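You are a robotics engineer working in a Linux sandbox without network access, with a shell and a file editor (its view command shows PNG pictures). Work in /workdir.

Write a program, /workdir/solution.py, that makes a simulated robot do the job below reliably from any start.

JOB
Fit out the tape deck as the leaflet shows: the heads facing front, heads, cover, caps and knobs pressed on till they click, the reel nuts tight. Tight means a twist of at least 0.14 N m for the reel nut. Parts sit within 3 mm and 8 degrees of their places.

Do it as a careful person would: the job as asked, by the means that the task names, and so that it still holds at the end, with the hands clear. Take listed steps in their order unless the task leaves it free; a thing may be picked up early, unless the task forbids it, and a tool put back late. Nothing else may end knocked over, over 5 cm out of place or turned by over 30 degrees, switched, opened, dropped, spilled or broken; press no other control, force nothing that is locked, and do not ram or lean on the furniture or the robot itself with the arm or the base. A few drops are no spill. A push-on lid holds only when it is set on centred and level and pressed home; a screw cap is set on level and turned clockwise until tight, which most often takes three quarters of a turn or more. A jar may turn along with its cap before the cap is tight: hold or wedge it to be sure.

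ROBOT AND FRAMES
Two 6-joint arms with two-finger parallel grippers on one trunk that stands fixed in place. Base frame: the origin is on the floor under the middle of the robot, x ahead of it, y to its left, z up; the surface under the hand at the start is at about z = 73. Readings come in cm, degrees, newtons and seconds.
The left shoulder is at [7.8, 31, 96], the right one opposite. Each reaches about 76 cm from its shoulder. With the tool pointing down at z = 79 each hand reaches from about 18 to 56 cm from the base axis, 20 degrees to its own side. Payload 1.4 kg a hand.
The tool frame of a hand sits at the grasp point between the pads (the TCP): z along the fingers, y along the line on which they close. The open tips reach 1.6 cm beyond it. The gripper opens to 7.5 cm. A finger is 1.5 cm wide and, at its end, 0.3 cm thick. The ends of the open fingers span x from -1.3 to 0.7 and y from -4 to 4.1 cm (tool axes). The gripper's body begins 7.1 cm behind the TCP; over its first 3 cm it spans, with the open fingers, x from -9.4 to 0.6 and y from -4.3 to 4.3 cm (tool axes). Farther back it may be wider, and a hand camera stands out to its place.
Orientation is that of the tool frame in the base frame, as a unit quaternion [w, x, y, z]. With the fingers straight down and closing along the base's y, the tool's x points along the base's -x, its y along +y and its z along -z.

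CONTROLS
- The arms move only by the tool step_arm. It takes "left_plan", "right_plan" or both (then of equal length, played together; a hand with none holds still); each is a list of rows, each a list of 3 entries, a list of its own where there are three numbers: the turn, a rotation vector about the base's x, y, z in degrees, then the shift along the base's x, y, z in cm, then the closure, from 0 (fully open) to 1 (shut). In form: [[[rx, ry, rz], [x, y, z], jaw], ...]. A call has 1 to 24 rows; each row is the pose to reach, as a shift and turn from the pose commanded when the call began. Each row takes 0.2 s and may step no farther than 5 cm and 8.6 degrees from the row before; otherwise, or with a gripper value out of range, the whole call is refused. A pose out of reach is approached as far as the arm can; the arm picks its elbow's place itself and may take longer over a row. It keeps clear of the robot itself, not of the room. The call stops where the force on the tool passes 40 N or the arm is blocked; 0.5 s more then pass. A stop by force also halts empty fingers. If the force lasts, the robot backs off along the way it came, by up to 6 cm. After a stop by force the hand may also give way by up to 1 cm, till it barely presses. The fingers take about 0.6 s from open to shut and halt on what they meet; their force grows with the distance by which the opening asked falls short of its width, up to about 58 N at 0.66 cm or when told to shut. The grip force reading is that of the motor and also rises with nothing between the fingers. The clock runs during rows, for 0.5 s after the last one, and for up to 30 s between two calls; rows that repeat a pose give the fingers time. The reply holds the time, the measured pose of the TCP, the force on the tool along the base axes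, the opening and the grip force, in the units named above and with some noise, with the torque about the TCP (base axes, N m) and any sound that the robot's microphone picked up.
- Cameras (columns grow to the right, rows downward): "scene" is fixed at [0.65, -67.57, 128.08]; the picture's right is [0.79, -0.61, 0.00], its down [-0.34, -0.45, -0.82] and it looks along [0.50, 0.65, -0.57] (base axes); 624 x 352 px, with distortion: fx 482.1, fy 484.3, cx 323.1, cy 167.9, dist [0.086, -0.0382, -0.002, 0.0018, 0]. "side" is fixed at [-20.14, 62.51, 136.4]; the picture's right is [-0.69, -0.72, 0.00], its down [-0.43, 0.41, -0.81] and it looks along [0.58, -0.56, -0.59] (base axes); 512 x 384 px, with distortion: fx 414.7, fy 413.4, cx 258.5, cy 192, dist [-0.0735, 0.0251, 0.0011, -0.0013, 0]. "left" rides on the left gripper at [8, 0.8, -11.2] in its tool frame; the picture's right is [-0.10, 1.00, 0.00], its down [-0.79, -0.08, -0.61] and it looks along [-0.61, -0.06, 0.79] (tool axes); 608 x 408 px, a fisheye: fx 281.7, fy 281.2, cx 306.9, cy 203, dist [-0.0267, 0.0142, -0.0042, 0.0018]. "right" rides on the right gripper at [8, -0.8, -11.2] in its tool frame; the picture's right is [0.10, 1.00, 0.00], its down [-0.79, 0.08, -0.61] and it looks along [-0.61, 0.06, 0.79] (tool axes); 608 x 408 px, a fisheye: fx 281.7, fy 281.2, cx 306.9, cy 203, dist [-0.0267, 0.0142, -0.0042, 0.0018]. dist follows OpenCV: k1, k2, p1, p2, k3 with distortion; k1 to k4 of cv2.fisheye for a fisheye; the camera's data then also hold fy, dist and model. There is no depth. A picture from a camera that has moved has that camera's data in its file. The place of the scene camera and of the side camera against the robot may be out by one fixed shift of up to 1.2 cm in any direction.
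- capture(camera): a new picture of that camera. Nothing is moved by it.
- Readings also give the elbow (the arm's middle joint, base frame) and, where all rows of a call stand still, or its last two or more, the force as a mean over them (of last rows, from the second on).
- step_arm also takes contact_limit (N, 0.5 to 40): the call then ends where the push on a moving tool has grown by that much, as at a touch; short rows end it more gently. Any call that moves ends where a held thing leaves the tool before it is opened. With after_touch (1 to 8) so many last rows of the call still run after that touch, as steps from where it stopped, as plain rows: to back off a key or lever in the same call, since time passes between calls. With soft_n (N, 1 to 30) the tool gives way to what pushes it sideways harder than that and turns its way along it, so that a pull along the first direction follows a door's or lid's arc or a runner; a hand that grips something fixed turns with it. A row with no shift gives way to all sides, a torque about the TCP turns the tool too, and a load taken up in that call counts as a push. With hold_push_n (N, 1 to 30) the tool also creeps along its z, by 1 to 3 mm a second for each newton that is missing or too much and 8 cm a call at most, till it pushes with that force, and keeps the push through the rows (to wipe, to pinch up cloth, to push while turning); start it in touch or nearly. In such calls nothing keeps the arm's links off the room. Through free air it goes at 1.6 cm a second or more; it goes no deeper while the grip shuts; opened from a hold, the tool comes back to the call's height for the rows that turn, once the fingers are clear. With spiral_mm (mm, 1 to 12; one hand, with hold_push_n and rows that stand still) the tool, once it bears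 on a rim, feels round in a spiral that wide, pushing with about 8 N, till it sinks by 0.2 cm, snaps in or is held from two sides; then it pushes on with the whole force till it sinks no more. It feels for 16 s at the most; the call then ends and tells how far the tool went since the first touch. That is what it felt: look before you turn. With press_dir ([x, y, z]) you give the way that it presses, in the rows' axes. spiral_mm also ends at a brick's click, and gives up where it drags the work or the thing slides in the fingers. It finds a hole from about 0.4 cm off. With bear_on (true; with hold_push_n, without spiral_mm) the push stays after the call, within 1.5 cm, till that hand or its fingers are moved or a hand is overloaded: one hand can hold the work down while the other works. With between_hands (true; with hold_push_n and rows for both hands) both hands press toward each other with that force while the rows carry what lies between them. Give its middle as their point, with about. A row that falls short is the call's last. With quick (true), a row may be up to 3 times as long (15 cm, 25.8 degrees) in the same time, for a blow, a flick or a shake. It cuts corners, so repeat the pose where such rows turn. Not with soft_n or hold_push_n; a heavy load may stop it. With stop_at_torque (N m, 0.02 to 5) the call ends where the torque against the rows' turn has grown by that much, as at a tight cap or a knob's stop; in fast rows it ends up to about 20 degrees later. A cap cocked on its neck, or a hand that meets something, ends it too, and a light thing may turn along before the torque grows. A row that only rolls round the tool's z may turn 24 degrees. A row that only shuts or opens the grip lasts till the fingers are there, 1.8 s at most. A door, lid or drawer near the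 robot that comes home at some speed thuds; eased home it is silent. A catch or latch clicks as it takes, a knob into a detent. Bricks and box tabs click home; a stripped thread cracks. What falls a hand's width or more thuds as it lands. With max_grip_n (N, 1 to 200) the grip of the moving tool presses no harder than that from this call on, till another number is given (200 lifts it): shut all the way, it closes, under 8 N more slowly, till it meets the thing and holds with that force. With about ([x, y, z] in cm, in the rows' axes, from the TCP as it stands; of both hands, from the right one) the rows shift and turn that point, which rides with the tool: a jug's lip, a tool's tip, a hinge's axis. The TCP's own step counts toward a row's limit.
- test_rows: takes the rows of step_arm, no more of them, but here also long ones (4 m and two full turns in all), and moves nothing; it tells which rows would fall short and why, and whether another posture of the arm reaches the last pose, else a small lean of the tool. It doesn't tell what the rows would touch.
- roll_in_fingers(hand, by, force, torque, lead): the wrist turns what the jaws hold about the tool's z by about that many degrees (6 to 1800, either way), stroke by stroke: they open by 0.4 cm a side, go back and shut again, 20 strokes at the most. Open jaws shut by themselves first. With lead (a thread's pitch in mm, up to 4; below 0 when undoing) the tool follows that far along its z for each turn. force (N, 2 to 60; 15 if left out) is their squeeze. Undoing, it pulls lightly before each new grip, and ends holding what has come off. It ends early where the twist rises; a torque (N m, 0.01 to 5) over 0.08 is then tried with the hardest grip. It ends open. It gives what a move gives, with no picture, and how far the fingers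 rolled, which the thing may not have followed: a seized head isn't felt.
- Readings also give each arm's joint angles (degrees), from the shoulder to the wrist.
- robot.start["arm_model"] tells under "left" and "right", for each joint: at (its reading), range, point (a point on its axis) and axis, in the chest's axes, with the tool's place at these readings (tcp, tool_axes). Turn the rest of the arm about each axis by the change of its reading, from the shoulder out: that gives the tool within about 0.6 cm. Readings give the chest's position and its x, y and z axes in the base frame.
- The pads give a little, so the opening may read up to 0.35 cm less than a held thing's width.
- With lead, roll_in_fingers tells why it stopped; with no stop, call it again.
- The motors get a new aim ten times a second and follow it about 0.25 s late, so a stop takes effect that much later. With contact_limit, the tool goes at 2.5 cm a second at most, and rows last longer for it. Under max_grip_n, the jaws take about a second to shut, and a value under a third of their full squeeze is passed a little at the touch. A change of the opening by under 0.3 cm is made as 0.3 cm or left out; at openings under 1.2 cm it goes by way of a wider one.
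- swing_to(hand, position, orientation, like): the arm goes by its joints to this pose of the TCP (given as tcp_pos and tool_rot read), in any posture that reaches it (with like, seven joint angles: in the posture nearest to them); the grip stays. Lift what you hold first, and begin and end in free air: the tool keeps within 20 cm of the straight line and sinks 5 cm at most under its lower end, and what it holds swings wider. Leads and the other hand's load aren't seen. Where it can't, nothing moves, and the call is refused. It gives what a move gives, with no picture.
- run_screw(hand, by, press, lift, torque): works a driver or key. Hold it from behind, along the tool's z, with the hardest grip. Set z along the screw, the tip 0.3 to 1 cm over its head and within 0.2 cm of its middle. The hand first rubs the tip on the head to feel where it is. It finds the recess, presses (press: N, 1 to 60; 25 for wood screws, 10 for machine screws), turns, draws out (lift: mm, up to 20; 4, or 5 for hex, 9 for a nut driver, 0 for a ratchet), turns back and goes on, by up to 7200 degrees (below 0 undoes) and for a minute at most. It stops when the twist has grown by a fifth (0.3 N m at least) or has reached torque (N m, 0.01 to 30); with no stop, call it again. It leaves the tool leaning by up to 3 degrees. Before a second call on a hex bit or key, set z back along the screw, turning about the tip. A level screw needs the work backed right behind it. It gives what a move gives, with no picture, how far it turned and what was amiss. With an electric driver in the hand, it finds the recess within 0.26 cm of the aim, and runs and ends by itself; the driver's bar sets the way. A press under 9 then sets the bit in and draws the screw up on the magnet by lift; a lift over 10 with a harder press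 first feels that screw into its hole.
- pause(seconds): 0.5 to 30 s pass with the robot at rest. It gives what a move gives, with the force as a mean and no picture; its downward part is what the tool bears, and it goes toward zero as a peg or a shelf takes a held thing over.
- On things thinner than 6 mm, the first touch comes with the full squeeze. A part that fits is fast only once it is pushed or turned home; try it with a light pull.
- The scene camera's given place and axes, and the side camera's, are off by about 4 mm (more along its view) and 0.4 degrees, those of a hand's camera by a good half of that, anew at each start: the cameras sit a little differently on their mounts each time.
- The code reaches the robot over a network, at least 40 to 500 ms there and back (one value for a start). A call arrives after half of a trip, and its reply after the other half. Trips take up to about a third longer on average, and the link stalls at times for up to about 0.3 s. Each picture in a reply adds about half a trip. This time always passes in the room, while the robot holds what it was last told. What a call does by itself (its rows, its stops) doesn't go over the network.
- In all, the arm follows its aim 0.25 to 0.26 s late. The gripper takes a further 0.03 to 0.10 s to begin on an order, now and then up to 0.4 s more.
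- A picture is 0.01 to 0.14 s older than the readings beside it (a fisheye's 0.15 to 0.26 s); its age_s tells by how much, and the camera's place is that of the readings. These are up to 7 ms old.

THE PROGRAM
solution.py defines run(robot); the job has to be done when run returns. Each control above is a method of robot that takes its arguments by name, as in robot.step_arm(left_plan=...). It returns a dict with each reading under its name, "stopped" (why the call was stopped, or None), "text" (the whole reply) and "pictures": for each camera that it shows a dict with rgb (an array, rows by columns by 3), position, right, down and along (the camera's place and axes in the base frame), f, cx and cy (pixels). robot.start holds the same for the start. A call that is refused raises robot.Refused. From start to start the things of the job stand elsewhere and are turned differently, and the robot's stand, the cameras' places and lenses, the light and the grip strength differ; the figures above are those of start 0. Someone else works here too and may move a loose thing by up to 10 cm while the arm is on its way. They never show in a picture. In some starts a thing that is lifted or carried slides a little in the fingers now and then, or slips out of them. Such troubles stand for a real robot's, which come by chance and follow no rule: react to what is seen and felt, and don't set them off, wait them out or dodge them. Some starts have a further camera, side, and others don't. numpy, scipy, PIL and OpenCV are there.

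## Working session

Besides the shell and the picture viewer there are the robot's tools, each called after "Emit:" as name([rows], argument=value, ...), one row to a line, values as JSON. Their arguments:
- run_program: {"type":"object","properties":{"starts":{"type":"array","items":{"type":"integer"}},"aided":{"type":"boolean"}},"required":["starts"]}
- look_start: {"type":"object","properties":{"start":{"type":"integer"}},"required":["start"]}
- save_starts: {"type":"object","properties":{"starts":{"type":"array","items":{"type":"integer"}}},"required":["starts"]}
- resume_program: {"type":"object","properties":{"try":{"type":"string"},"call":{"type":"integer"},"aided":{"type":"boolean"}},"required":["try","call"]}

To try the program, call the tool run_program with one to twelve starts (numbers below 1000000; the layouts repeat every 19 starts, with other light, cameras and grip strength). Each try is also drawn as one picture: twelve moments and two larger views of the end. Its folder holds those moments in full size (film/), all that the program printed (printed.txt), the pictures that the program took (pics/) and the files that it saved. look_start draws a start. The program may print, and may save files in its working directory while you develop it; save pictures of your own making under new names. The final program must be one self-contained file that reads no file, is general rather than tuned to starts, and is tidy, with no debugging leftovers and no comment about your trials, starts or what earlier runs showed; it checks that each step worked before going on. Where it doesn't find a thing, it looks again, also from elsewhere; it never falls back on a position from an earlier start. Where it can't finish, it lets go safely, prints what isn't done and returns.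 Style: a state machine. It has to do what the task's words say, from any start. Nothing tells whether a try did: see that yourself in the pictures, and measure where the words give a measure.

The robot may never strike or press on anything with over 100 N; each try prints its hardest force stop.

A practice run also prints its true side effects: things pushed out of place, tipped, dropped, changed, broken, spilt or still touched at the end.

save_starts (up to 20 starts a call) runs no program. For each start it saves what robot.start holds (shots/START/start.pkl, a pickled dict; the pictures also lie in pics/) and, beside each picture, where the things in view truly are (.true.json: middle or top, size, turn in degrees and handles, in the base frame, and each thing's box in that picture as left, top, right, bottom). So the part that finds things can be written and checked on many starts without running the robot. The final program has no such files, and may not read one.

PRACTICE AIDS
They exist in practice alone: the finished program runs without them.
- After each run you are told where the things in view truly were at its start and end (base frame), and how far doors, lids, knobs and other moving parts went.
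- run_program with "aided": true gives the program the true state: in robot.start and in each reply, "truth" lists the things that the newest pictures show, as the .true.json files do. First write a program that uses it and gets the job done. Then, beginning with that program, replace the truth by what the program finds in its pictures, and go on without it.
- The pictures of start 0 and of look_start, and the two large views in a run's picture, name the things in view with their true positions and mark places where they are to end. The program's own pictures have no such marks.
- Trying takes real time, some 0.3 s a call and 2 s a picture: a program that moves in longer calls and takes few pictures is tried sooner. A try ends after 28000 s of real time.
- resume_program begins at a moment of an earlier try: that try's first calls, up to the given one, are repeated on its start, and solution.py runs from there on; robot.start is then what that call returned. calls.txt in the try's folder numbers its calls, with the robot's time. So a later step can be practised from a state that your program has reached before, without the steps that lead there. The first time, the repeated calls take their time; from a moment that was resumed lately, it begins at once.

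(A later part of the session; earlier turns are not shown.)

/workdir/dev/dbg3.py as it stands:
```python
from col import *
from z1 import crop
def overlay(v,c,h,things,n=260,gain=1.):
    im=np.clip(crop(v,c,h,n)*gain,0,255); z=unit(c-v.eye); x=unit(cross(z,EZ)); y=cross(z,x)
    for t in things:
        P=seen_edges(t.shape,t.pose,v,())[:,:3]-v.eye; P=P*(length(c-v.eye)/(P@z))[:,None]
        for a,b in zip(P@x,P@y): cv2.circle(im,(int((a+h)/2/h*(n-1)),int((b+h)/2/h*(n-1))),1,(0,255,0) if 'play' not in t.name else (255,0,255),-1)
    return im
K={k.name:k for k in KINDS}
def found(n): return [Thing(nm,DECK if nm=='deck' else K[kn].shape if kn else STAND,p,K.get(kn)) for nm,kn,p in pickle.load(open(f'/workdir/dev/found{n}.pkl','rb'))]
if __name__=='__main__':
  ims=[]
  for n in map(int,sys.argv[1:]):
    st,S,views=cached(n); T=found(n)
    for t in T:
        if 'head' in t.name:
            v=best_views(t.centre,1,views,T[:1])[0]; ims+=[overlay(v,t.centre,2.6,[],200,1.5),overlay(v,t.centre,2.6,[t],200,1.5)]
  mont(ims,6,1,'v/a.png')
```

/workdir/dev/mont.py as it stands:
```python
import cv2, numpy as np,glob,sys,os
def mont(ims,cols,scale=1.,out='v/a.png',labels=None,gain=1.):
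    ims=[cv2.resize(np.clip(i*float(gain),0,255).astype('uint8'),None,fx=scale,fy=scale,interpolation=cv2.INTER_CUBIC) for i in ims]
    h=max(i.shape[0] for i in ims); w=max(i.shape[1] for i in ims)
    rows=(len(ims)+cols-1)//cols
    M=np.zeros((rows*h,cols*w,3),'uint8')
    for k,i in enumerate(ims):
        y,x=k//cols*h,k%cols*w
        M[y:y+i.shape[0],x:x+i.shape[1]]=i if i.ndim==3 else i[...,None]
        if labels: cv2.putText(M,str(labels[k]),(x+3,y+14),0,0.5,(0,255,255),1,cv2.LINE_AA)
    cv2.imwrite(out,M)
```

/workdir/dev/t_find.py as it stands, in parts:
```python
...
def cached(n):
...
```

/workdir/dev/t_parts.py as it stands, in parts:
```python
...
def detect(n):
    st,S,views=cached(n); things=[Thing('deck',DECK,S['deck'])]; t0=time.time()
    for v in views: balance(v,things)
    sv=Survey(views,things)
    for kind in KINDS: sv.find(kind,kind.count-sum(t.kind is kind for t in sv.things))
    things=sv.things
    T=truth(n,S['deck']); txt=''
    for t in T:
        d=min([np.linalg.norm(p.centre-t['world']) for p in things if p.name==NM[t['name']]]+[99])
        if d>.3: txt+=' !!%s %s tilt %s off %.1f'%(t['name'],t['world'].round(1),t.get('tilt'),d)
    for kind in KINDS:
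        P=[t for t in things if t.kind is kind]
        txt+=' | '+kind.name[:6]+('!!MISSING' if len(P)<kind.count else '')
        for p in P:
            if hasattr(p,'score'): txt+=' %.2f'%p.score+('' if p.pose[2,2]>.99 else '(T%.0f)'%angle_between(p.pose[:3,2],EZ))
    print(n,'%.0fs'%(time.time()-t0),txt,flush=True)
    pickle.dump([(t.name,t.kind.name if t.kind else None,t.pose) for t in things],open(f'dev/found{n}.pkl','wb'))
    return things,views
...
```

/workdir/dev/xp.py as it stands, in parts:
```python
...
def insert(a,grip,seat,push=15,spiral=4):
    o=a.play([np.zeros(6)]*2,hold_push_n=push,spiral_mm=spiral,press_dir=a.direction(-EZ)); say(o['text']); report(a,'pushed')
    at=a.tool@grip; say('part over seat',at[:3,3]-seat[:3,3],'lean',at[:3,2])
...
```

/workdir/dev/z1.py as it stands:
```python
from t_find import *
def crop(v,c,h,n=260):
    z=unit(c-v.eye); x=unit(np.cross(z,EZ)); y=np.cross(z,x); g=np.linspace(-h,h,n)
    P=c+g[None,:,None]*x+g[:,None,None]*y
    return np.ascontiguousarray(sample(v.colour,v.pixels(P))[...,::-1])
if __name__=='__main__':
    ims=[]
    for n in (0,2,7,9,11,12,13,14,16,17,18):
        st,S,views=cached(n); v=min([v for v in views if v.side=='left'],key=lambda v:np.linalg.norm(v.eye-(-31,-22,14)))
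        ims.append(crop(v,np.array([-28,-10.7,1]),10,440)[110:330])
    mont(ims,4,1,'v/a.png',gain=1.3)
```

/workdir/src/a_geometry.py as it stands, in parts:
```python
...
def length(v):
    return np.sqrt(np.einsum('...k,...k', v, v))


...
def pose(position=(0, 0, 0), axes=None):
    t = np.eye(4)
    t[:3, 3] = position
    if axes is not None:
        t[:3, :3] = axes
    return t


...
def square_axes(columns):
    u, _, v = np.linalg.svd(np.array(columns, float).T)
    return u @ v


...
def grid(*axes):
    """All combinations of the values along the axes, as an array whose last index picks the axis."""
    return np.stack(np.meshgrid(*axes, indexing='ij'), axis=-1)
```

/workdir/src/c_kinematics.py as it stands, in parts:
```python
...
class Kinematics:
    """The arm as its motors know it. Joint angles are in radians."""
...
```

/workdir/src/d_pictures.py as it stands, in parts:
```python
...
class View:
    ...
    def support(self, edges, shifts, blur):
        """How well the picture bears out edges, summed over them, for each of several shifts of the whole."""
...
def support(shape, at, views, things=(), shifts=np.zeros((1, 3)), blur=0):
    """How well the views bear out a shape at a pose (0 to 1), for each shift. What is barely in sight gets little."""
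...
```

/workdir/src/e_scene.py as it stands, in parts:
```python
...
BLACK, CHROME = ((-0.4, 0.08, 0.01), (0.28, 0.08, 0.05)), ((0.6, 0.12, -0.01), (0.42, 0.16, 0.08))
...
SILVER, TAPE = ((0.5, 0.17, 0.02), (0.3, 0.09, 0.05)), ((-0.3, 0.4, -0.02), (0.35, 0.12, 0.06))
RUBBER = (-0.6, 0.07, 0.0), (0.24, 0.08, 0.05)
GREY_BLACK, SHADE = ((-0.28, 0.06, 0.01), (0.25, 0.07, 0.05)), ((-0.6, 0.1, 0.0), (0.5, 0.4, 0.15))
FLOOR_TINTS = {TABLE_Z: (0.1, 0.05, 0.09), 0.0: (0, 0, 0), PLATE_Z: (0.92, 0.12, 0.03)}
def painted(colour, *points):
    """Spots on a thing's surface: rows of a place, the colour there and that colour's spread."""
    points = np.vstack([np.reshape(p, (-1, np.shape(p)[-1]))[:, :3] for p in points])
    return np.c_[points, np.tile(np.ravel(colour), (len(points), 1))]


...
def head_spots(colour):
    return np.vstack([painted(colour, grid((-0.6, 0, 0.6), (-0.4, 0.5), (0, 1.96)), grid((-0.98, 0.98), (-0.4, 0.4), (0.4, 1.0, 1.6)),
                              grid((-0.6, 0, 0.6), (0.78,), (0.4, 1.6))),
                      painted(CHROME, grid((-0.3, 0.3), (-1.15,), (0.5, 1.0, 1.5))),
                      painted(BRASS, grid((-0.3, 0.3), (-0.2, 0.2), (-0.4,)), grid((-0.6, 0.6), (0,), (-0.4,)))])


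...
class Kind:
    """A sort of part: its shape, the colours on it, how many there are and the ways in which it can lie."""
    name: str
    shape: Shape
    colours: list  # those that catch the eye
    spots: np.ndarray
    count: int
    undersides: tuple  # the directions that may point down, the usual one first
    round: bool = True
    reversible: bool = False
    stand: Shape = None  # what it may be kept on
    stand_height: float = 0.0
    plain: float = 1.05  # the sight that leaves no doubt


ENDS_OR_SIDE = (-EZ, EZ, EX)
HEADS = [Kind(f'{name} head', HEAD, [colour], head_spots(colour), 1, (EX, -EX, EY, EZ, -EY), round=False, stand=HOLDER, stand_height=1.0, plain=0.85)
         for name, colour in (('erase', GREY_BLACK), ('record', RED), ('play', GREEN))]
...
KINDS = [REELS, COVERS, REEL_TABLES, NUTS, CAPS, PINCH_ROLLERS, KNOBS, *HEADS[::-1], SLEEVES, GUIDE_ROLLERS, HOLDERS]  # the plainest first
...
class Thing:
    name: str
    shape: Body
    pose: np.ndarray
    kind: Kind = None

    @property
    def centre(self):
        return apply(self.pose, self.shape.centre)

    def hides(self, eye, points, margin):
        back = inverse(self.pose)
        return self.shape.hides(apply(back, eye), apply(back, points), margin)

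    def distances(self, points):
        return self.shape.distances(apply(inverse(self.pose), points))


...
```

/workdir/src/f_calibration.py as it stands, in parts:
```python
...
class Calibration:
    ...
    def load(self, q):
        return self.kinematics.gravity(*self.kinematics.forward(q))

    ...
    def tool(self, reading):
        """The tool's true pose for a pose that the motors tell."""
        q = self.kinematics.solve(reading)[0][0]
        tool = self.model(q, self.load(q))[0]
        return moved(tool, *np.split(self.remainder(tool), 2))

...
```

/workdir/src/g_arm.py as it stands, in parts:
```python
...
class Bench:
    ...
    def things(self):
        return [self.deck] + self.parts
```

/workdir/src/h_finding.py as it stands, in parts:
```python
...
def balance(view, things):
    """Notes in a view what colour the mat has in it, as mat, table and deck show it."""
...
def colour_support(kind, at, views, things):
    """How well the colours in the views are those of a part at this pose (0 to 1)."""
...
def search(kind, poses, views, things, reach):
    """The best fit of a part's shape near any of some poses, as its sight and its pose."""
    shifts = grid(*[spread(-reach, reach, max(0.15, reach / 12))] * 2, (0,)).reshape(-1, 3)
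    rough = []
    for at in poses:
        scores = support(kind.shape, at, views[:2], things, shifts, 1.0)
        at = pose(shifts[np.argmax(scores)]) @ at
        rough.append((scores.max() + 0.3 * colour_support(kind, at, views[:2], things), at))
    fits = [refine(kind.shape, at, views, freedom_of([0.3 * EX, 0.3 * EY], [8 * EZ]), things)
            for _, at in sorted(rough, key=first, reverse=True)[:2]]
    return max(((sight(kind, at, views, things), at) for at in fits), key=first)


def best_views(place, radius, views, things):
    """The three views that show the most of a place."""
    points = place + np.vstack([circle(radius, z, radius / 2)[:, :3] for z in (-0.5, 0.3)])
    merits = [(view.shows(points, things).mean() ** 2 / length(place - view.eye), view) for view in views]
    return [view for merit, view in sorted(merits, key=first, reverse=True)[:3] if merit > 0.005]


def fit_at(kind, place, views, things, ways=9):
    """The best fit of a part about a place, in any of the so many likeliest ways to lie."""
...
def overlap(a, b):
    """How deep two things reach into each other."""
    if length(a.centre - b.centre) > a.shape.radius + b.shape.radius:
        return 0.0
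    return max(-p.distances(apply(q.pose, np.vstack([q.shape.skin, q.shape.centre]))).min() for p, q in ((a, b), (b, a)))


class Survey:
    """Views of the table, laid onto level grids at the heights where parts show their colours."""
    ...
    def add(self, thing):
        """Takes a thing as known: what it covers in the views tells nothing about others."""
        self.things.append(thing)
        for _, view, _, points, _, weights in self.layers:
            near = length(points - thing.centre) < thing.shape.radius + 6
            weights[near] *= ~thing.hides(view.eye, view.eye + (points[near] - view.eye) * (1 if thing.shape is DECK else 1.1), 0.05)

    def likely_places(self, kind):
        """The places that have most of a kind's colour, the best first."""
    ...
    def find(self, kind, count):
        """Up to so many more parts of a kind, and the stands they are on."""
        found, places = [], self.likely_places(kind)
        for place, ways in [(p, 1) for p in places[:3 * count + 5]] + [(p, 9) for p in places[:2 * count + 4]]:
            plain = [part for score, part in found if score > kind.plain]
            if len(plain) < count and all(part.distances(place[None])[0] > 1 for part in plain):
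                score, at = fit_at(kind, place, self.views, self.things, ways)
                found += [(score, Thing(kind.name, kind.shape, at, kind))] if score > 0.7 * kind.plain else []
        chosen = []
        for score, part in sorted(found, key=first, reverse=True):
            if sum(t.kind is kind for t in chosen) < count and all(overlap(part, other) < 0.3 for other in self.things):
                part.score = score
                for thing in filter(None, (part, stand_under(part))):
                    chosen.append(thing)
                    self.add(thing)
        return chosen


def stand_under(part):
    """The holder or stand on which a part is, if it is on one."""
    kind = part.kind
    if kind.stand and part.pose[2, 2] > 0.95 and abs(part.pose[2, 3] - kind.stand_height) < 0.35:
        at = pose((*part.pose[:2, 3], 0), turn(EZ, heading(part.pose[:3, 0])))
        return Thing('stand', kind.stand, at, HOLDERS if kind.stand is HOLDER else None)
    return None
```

View /workdir/v/a.png

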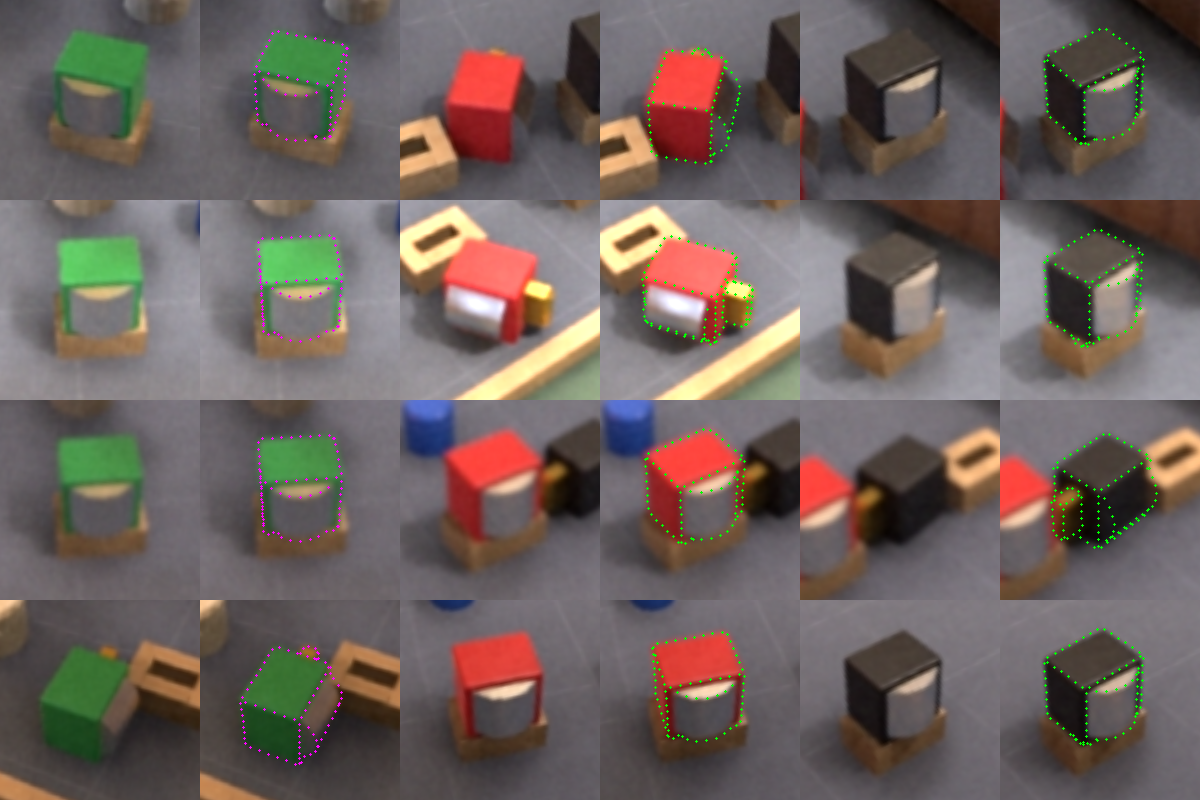

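```bash
cd /workdir; cat > dev/dbg2.py <<'E'
from dbg3 import *
ims=[]
for n,kind,c in ((2,HEADS[0],(-24.6,-11.3,1)),(7,REELS,(-35.5,7.8,3.8)),(1,GUIDE_ROLLERS,(-38.3,-17.7,0)),(2,GUIDE_ROLLERS,(-25.9,-17,0)),(9,GUIDE_ROLLERS,(-34.8,-16.5,.3)),(7,GUIDE_ROLLERS,(-36.5,-18,.2))):
    st,S,views=cached(n); things=[t for t in found(n) if t.kind is not kind and t.kind is not HOLDERS]
    if kind is REELS: things=things[:1]
    for v in views: balance(v,things[:1])
    sv=Survey(views,things); P=sv.likely_places(kind); c=np.array(c)
    k=np.argmin(length((np.array(P)-c)[:,:2])); print(n,kind.name,k,P[k])
    for p in (c,P[k]):
        s,at=fit_at(kind,p,views,things); print('  ',s,at[:3,3] if at is not None else None, at is not None and (support(kind.shape,at,views,things),colour_support(kind,at,views,things)))
    for v in (best_views(c,kind.shape.high[0],views,things)+views)[:2]:
        ims.append(overlay(v,c,kind.shape.radius*1.3+2,[Thing('x',kind.shape,at)] if at is not None else []))
mont(ims,4,1,'v/a.png',gain=1.5)
E
python dev/dbg2.py
```

```text
2 erase head 1 [-24.5 -11.1   1.2]
   0.4519701057034801 [-25.36 -10.99   0.98] (array([0.24]), np.float64(0.3004580904440243))
   0.533093470515108 [-25.07 -12.38   1.  ] (array([0.08]), np.float64(0.22747862976327038))
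7 reel 3 [-34.7   9.    4.2]
   1.5005739402387883 [-35.5   8.    3.2] (array([0.76]), np.float64(0.7549864365327839))
   1.5161162820355836 [-35.5   8.    3.2] (array([0.76]), np.float64(0.7545964072271742))
1 guide roller 37 [-38.  -18.    0.3]
   1.1333852388426615 [-38.31 -17.72  -0.9 ] (array([0.55]), np.float64(0.42792283239641826))
   1.1333244436468406 [-38.31 -17.72  -0.9 ] (array([0.55]), np.float64(0.427934360134917))
2 guide roller 21 [-25.7 -17.4   0.3]
   1.0227099301644227 [-25.39 -17.06  -0.73] (array([0.56]), np.float64(0.4917370084985813))
   1.204753444536233 [-25.42 -17.05  -0.63] (array([0.59]), np.float64(0.4791332568095183))
9 guide roller 30 [-35.  -15.9   0.3]
   1.1341947572274989 [-34.82 -16.29  -0.35] (array([0.66]), np.float64(0.4255392690066164))
   1.1990368106417089 [-34.8  -16.28  -0.35] (array([0.67]), np.float64(0.42446953346718325))
7 guide roller 11 [-36.5 -17.4   0.3]
   0.6812647193510036 [-36.02 -17.24  -0.9 ] (array([0.33]), np.float64(0.3782204277742833))
   0.6829941112481582 [-36.02 -16.56  -0.35] (array([0.36]), np.float64(0.3602982419147539))
```

View /workdir/v/a.png

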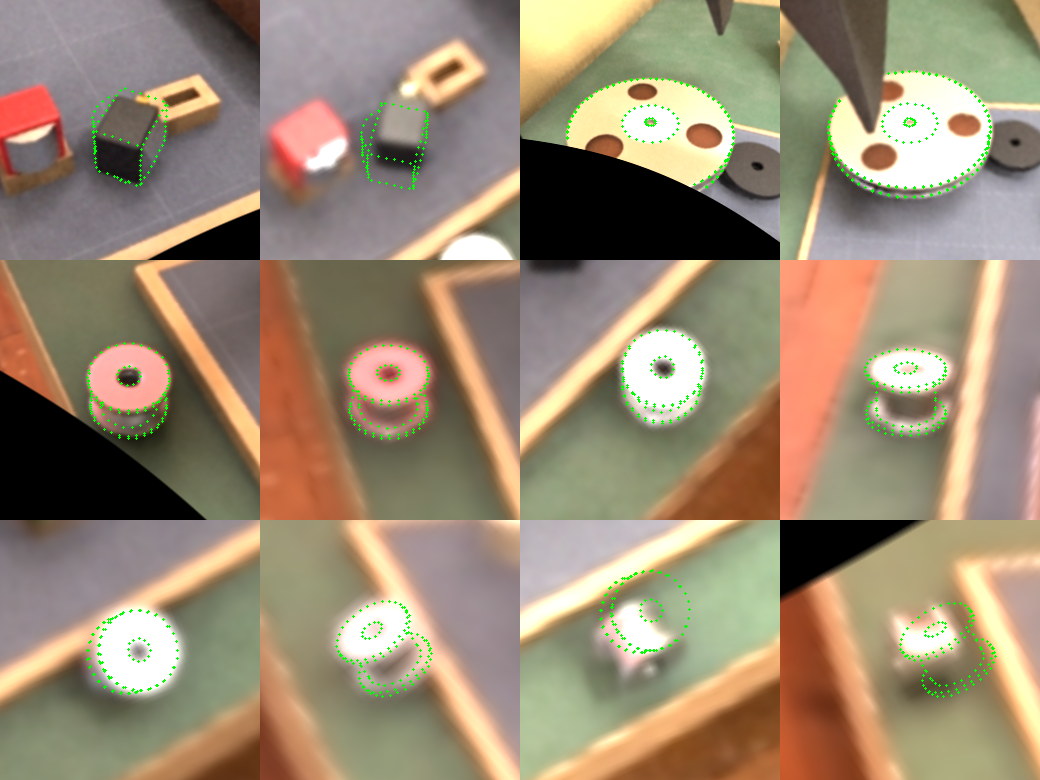

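```bash
cd /workdir; python - <<'E'
s=open('src/h_finding.py').read()
a=s.index("        found, places = [], self.likely_places(kind)"); b=s.index("        chosen = []")
s=s[:a]+'''        fits, places = [], self.likely_places(kind)[:45 if kind.round else 10]
        for ways in (1, 9):
            for place in places:
                plain = self.apart([fit for fit in fits if fit[0] > kind.plain])
                if len(plain) < count and all(part.distances(place[None])[0] > 1 for part in plain):
                    score, at = fit_at(kind, place, self.views, self.things, ways)
                    fits.append((score, Thing(kind.name, kind.shape, at, kind, score), place))
            places = [place for _, _, place in sorted(fits, key=first, reverse=True)[:count + 2]] + places[:count + 1]
            places = list({tuple(place): place for place in places}.values())
        chosen = self.apart([fit for fit in fits if fit[0] > 0.5 * kind.plain])[:count]
        for part in chosen:
            for thing in filter(None, (part, stand_under(part))) if part.sight > kind.plain else ():
                self.add(thing)
        return chosen

    def apart(self, fits):
        """The parts of those fits that clash neither with a better one nor with a known thing, the best first."""
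        parts = []
        for _, part, _ in sorted(fits, key=first, reverse=True):
            parts += [part] if all(overlap(part, other) < 0.3 for other in self.things + parts) else []
        return parts


'''+s[s.index("def stand_under"):]
s=s.replace('"""Up to so many more parts of a kind, and the stands they are on."""','"""Up to so many more parts of a kind. Those that show plainly are known from now on, with their stands."""')
s=s.replace("sorted(rough, key=first, reverse=True)[:2]]","sorted(rough, key=first, reverse=True)[:2 if kind.round else 4]]")
open('src/h_finding.py','w').write(s)
s=open('src/e_scene.py').read()
s=s.replace("    kind: Kind = None\n","    kind: Kind = None\n    sight: float = 0.0\n").replace("((-0.28, 0.06, 0.01), (0.25, 0.07, 0.05))","((-0.35, 0.07, 0.01), (0.33, 0.08, 0.05))").replace("painted(CHROME, grid((-0.3, 0.3), (-1.15,)","painted(MIRROR, grid((-0.3, 0.3), (-1.15,)")
s=s.replace("RUBBER = (-0.6, 0.07, 0.0), (0.24, 0.08, 0.05)","RUBBER, MIRROR = ((-0.6, 0.07, 0.0), (0.24, 0.08, 0.05)), ((0.3, 0.08, 0.0), (0.5, 0.13, 0.06))").replace("plain=0.85","plain=0.82").replace("plain: float = 1.05","plain: float = 1.0")
open('src/e_scene.py','w').write(s)
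s=open('dev/t_parts.py').read()
s=s.replace("    for kind in KINDS: sv.find(kind,kind.count-sum(t.kind is kind for t in sv.things))\n    things=sv.things\n","    doubt=[]\n    for kind in KINDS: doubt+=[p for p in sv.find(kind,kind.count-sum(t.kind is kind for t in sv.things)) if p not in sv.things]\n    things=sv.things+doubt\n").replace("if hasattr(p,'score'): txt+=' %.2f'%p.score+","if p.sight: txt+=' %.2f'%p.sight+'?'*(p in doubt)+").replace("if d>.3","if d>.6")
open('dev/t_parts.py','w').write(s)
E
(timeout 550 python dev/t_parts.py 0 1 2 3 4 5 6 10 11 13 > /tmp/a.txt 2>&1 &) ; timeout 550 python dev/t_parts.py 7 8 9 12 14 15 16 17 18 > /tmp/b.txt; sleep 15; cat /tmp/a.txt /tmp/b.txt | sed -E 's/ \| (reel|cover|reel t|reel n|cap|pinch |knob)( 1\.[0-9]+)+//g'
```

```text
0 18s  | play h 1.02 | record 0.89(T90) | erase  0.97 | capsta 1.11 | guide  1.19 0.94? | holder 1.19
1 9s  | play h 1.03 | record 1.21 | erase  1.02 | capsta 1.16 | guide  1.34 1.13 | holder
2 16s  | play h 0.94 | record 0.94 | erase  0.57?(T177) | capsta 1.23 | guide  1.46 1.20 | holder 0.77?
3 11s  | play h 0.97 | record 1.22 | erase  1.02 | capsta 1.21 | guide  1.39 0.94?(T28) | holder
4 10s (T28) | play h 0.96 | record 1.13 | erase  0.94 | capsta 0.93? | guide  1.41 1.29 | holder
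5 7s (T28) | play h 1.09 | record 1.06 | erase  0.99 | capsta 1.18 | guide  1.44 1.27 | holder
6 7s  | play h 1.11 | record 1.11 | erase  0.99 | capsta 1.08 | guide  1.46 1.22 | holder
10 7s  | play h 1.01 | record 1.11 | erase  0.95 | capsta 1.18 | guide  1.26 1.16 | holder
11 9s  | play h 0.99(T90) | record 1.19 | erase  1.06 | capsta 1.04 | guide  1.25 1.07(T28) | holder 1.24
13 14s  | pinch  0.90?(T25) | play h 1.04 | record 0.87(T90) | erase  0.94 | capsta 1.07 | guide  1.50 1.05(T25) | holder 1.18
7 17s  !!guide roller [-36.5 -18.    0.2] tilt 90 off 10.9 | play h 0.96 | record 0.98(T91) | erase  0.94 | capsta 1.29 | guide  1.36 0.72? | holder 0.99?
8 7s  | play h 1.04 | record 1.19 | erase  1.07 | capsta 1.04 | guide  1.47 1.09 | holder
9 18s  | play h 0.97 | record 1.10 | erase  0.73?(T90) | capsta 1.01 | guide  1.20(T28) 1.13 | holder 0.84?
12 13s  | play h 0.90(T90) | record 1.12 | erase  1.00 | capsta 1.13 | guide  1.49 1.32 | holder 1.22
14 18s  !!guide roller [-41.6 -17.3  -0.1] tilt 0 off 34.9 | play h 1.03 | record 0.90(T90) | erase  1.03 | capsta 1.18 | guide  1.35 0.70?(T28) | holder 1.03
15 8s  | play h 1.00 | record 1.08 | erase  0.98 | capsta 1.02 | guide  1.23 1.22 | holder
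16 18s (T28) | play h 0.94 | record 1.07 | erase  0.68?(T90) | capsta 1.12 | guide  1.21 1.09 | holder 1.06
17 37s  | play h 0.75? | record 0.57?(T90) | erase  0.55?(T90) | capsta 0.88? | guide  0.92?(T28) 0.88? | holder!!MISSING
18 21s  !!guide roller [-39.9 -17.3   0.2] tilt 90 off 34.5 0.84? | pinch  0.91?(T24) | play h 0.70?(T92) | record 1.10 | erase  0.88 | capsta 0.97? | guide  1.15 0.79?(T28) | holder 1.10
```

```bash
cd /workdir; cat dev/room4.py | head -20; cat dev/reelik.py; python - <<'E'
import sys; sys.path.insert(0,'dev')
from t_find import *
st=pickle.load(open('shots/0/start.pkl','rb'))
for side in ('left','right'):
    K=Kinematics(st['arm_model'][side],pose(st['chest position'],square_axes(st['chest axes'])))
    print(np.degrees(K.rest),np.degrees(K.limits).T); print(K.points,K.axes,K.wrist,K.tool[:3,3])
S=pickle.load(open('dev/surveys.pkl','rb')); print(S[0].keys())
E
```

```text
from t_find import *
st,S,views=cached(7)
mont([v.colour[::-1,::-1,::-1] for v in views],4,.75,'v/a.png',[f'{v.side} {v.eye.round(0)} {apply(v.tool,TIP).round(0)}' for v in views])
for v in views: print(v.side,v.tool[:3,3].round(0),round(heading(-v.tool[:3,0])),round(angle_between(v.tool[:3,2],-EZ)))
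ims=[];lab=[]
for n,cam in ((0,'scene'),(0,'side'),(3,'side'),(8,'side'),(17,'side'),(8,'scene')):
    st=pickle.load(open(f'shots/{n}/start.pkl','rb')); p=st['pictures'][cam]; C=campose(p)
    for z in (89.3,):
        P=grid(np.arange(-20,40,.2),np.arange(55,-55,-.2),(z,))[:,:,0].transpose(1,0,2); x=(P-C[:3,3])@C[:3,:3]
        u=cv2.projectPoints(x.reshape(-1,3),np.zeros(3),np.zeros(3),np.array([[p['f'],0,p['cx']],[0,p['fy'],p['cy']],[0,0,1]]),np.array(p['dist']))[0].reshape(*P.shape[:2],2)
        im=np.ascontiguousarray(sample(p['rgb'],u)[...,::-1])
        for xx in range(-20,40,10): cv2.line(im,(int((xx+20)/.2),0),(int((xx+20)/.2),550),(0,255,0))
        for yy in range(-50,55,10): cv2.line(im,(0,int((55-yy)/.2)),(10,int((55-yy)/.2)),(0,255,0))
        ims.append(im); lab.append(f'{n} {cam}')
mont(ims,6,1,'v/b.png',lab,1.5)
import sys; sys.path.insert(0,'/workdir/dev')
from lib import *; load(globals(),'g')
st=calls('010_start0')[0][2]
K={s:Kinematics(st['arm_model'][s],pose(st['chest position'],square_axes(st['chest axes']))) for s in ('left','right')}
def level_axes(direction,down,sg):
    z=turn(EZ,direction)@turn(EY,down)@EX; x=turn(EZ,direction)@EY*sg; return np.c_[x,np.cross(z,x),z]
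lay=[]
for s in range(19):
    j=json.load(open(f'/workdir/shots/{s}/pics/000_scene.true.json'))['things']; d=[t for t in j if t['name']=='tape deck'][0]; lay.append((d['centre'][0],d['centre'][1],d['yaw']))
print(lay)
H=list(range(-100,101,10))
def row(side,c,down,sg):
    P=np.array([pose(c-5.4*turn(EZ,h)@EX,level_axes(h,down,sg)) for h in H]); q,r=K[side].solve(P)
    return ''.join('#' if x>6 else '+' if x>2 else '-' if x>0 else '.' for x in r)
print('heading (base) -100..100;  pick down 6 | 12 | 20 | 30 || place down 0 | 4')
for s,(x,y,yaw) in enumerate(lay):
    for side,sg in (('left',-1),('right',1)):
        c=np.array([x+8,y-sg*35.5,77.7]); t=np.array([x,y,81.4])+turn(EZ,yaw)@(sg*8.5,5,0)
        print('%2d'%s,side[0],'%3.0f %3.0f'%(x,y),*[row(side,c,d,sg) for d in (6,12,20,30)],'||',*[row(side,t,d,sg) for d in (0,4)])
[-28.48   4.57 100.77  74.38  90.45 -28.15] [[-148.  -88.    2.  -88.    2. -118.]
 [ 173.  118.  175.   88.  178.  118.]]
[[  6.    30.01  91.9 ]
 [  7.76  30.96  95.99]
 [  9.61  31.96 122.31]
 [ 31.77  43.99 121.61]
 [ 35.27  45.89 114.23]
 [ 31.8   44.04 110.68]] [[ 0.    0.   -1.  ]
 [-0.48  0.88  0.  ]
 [-0.48  0.88  0.  ]
 [-0.48  0.88  0.  ]
 [ 0.88  0.48  0.  ]
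 [-0.   -0.01  1.  ]] [ 31.8   44.01 114.21] [27.41 44.13 97.58]
[26.34  8.63 83.6  87.58 89.68 26.05] [[-148.  -88.    2.  -88.    2. -118.]
 [ 173.  118.  175.   88.  178.  118.]]
[[  6.   -29.99  91.9 ]
 [  7.79 -29.1   95.99]
 [ 11.34 -27.34 122.09]
 [ 33.49 -16.38 127.13]
 [ 37.06 -14.62 119.74]
 [ 33.52 -16.35 116.2 ]] [[ 0.    0.    1.  ]
 [-0.44  0.9   0.  ]
 [-0.44  0.9   0.  ]
 [-0.44  0.9   0.  ]
 [-0.9  -0.44 -0.  ]
 [ 0.    0.01 -1.  ]] [ 33.52 -16.37 119.73] [ 29.12 -16.28 103.1 ]
dict_keys(['views', 'deck', 'base', 'errors', 'mount'])
```

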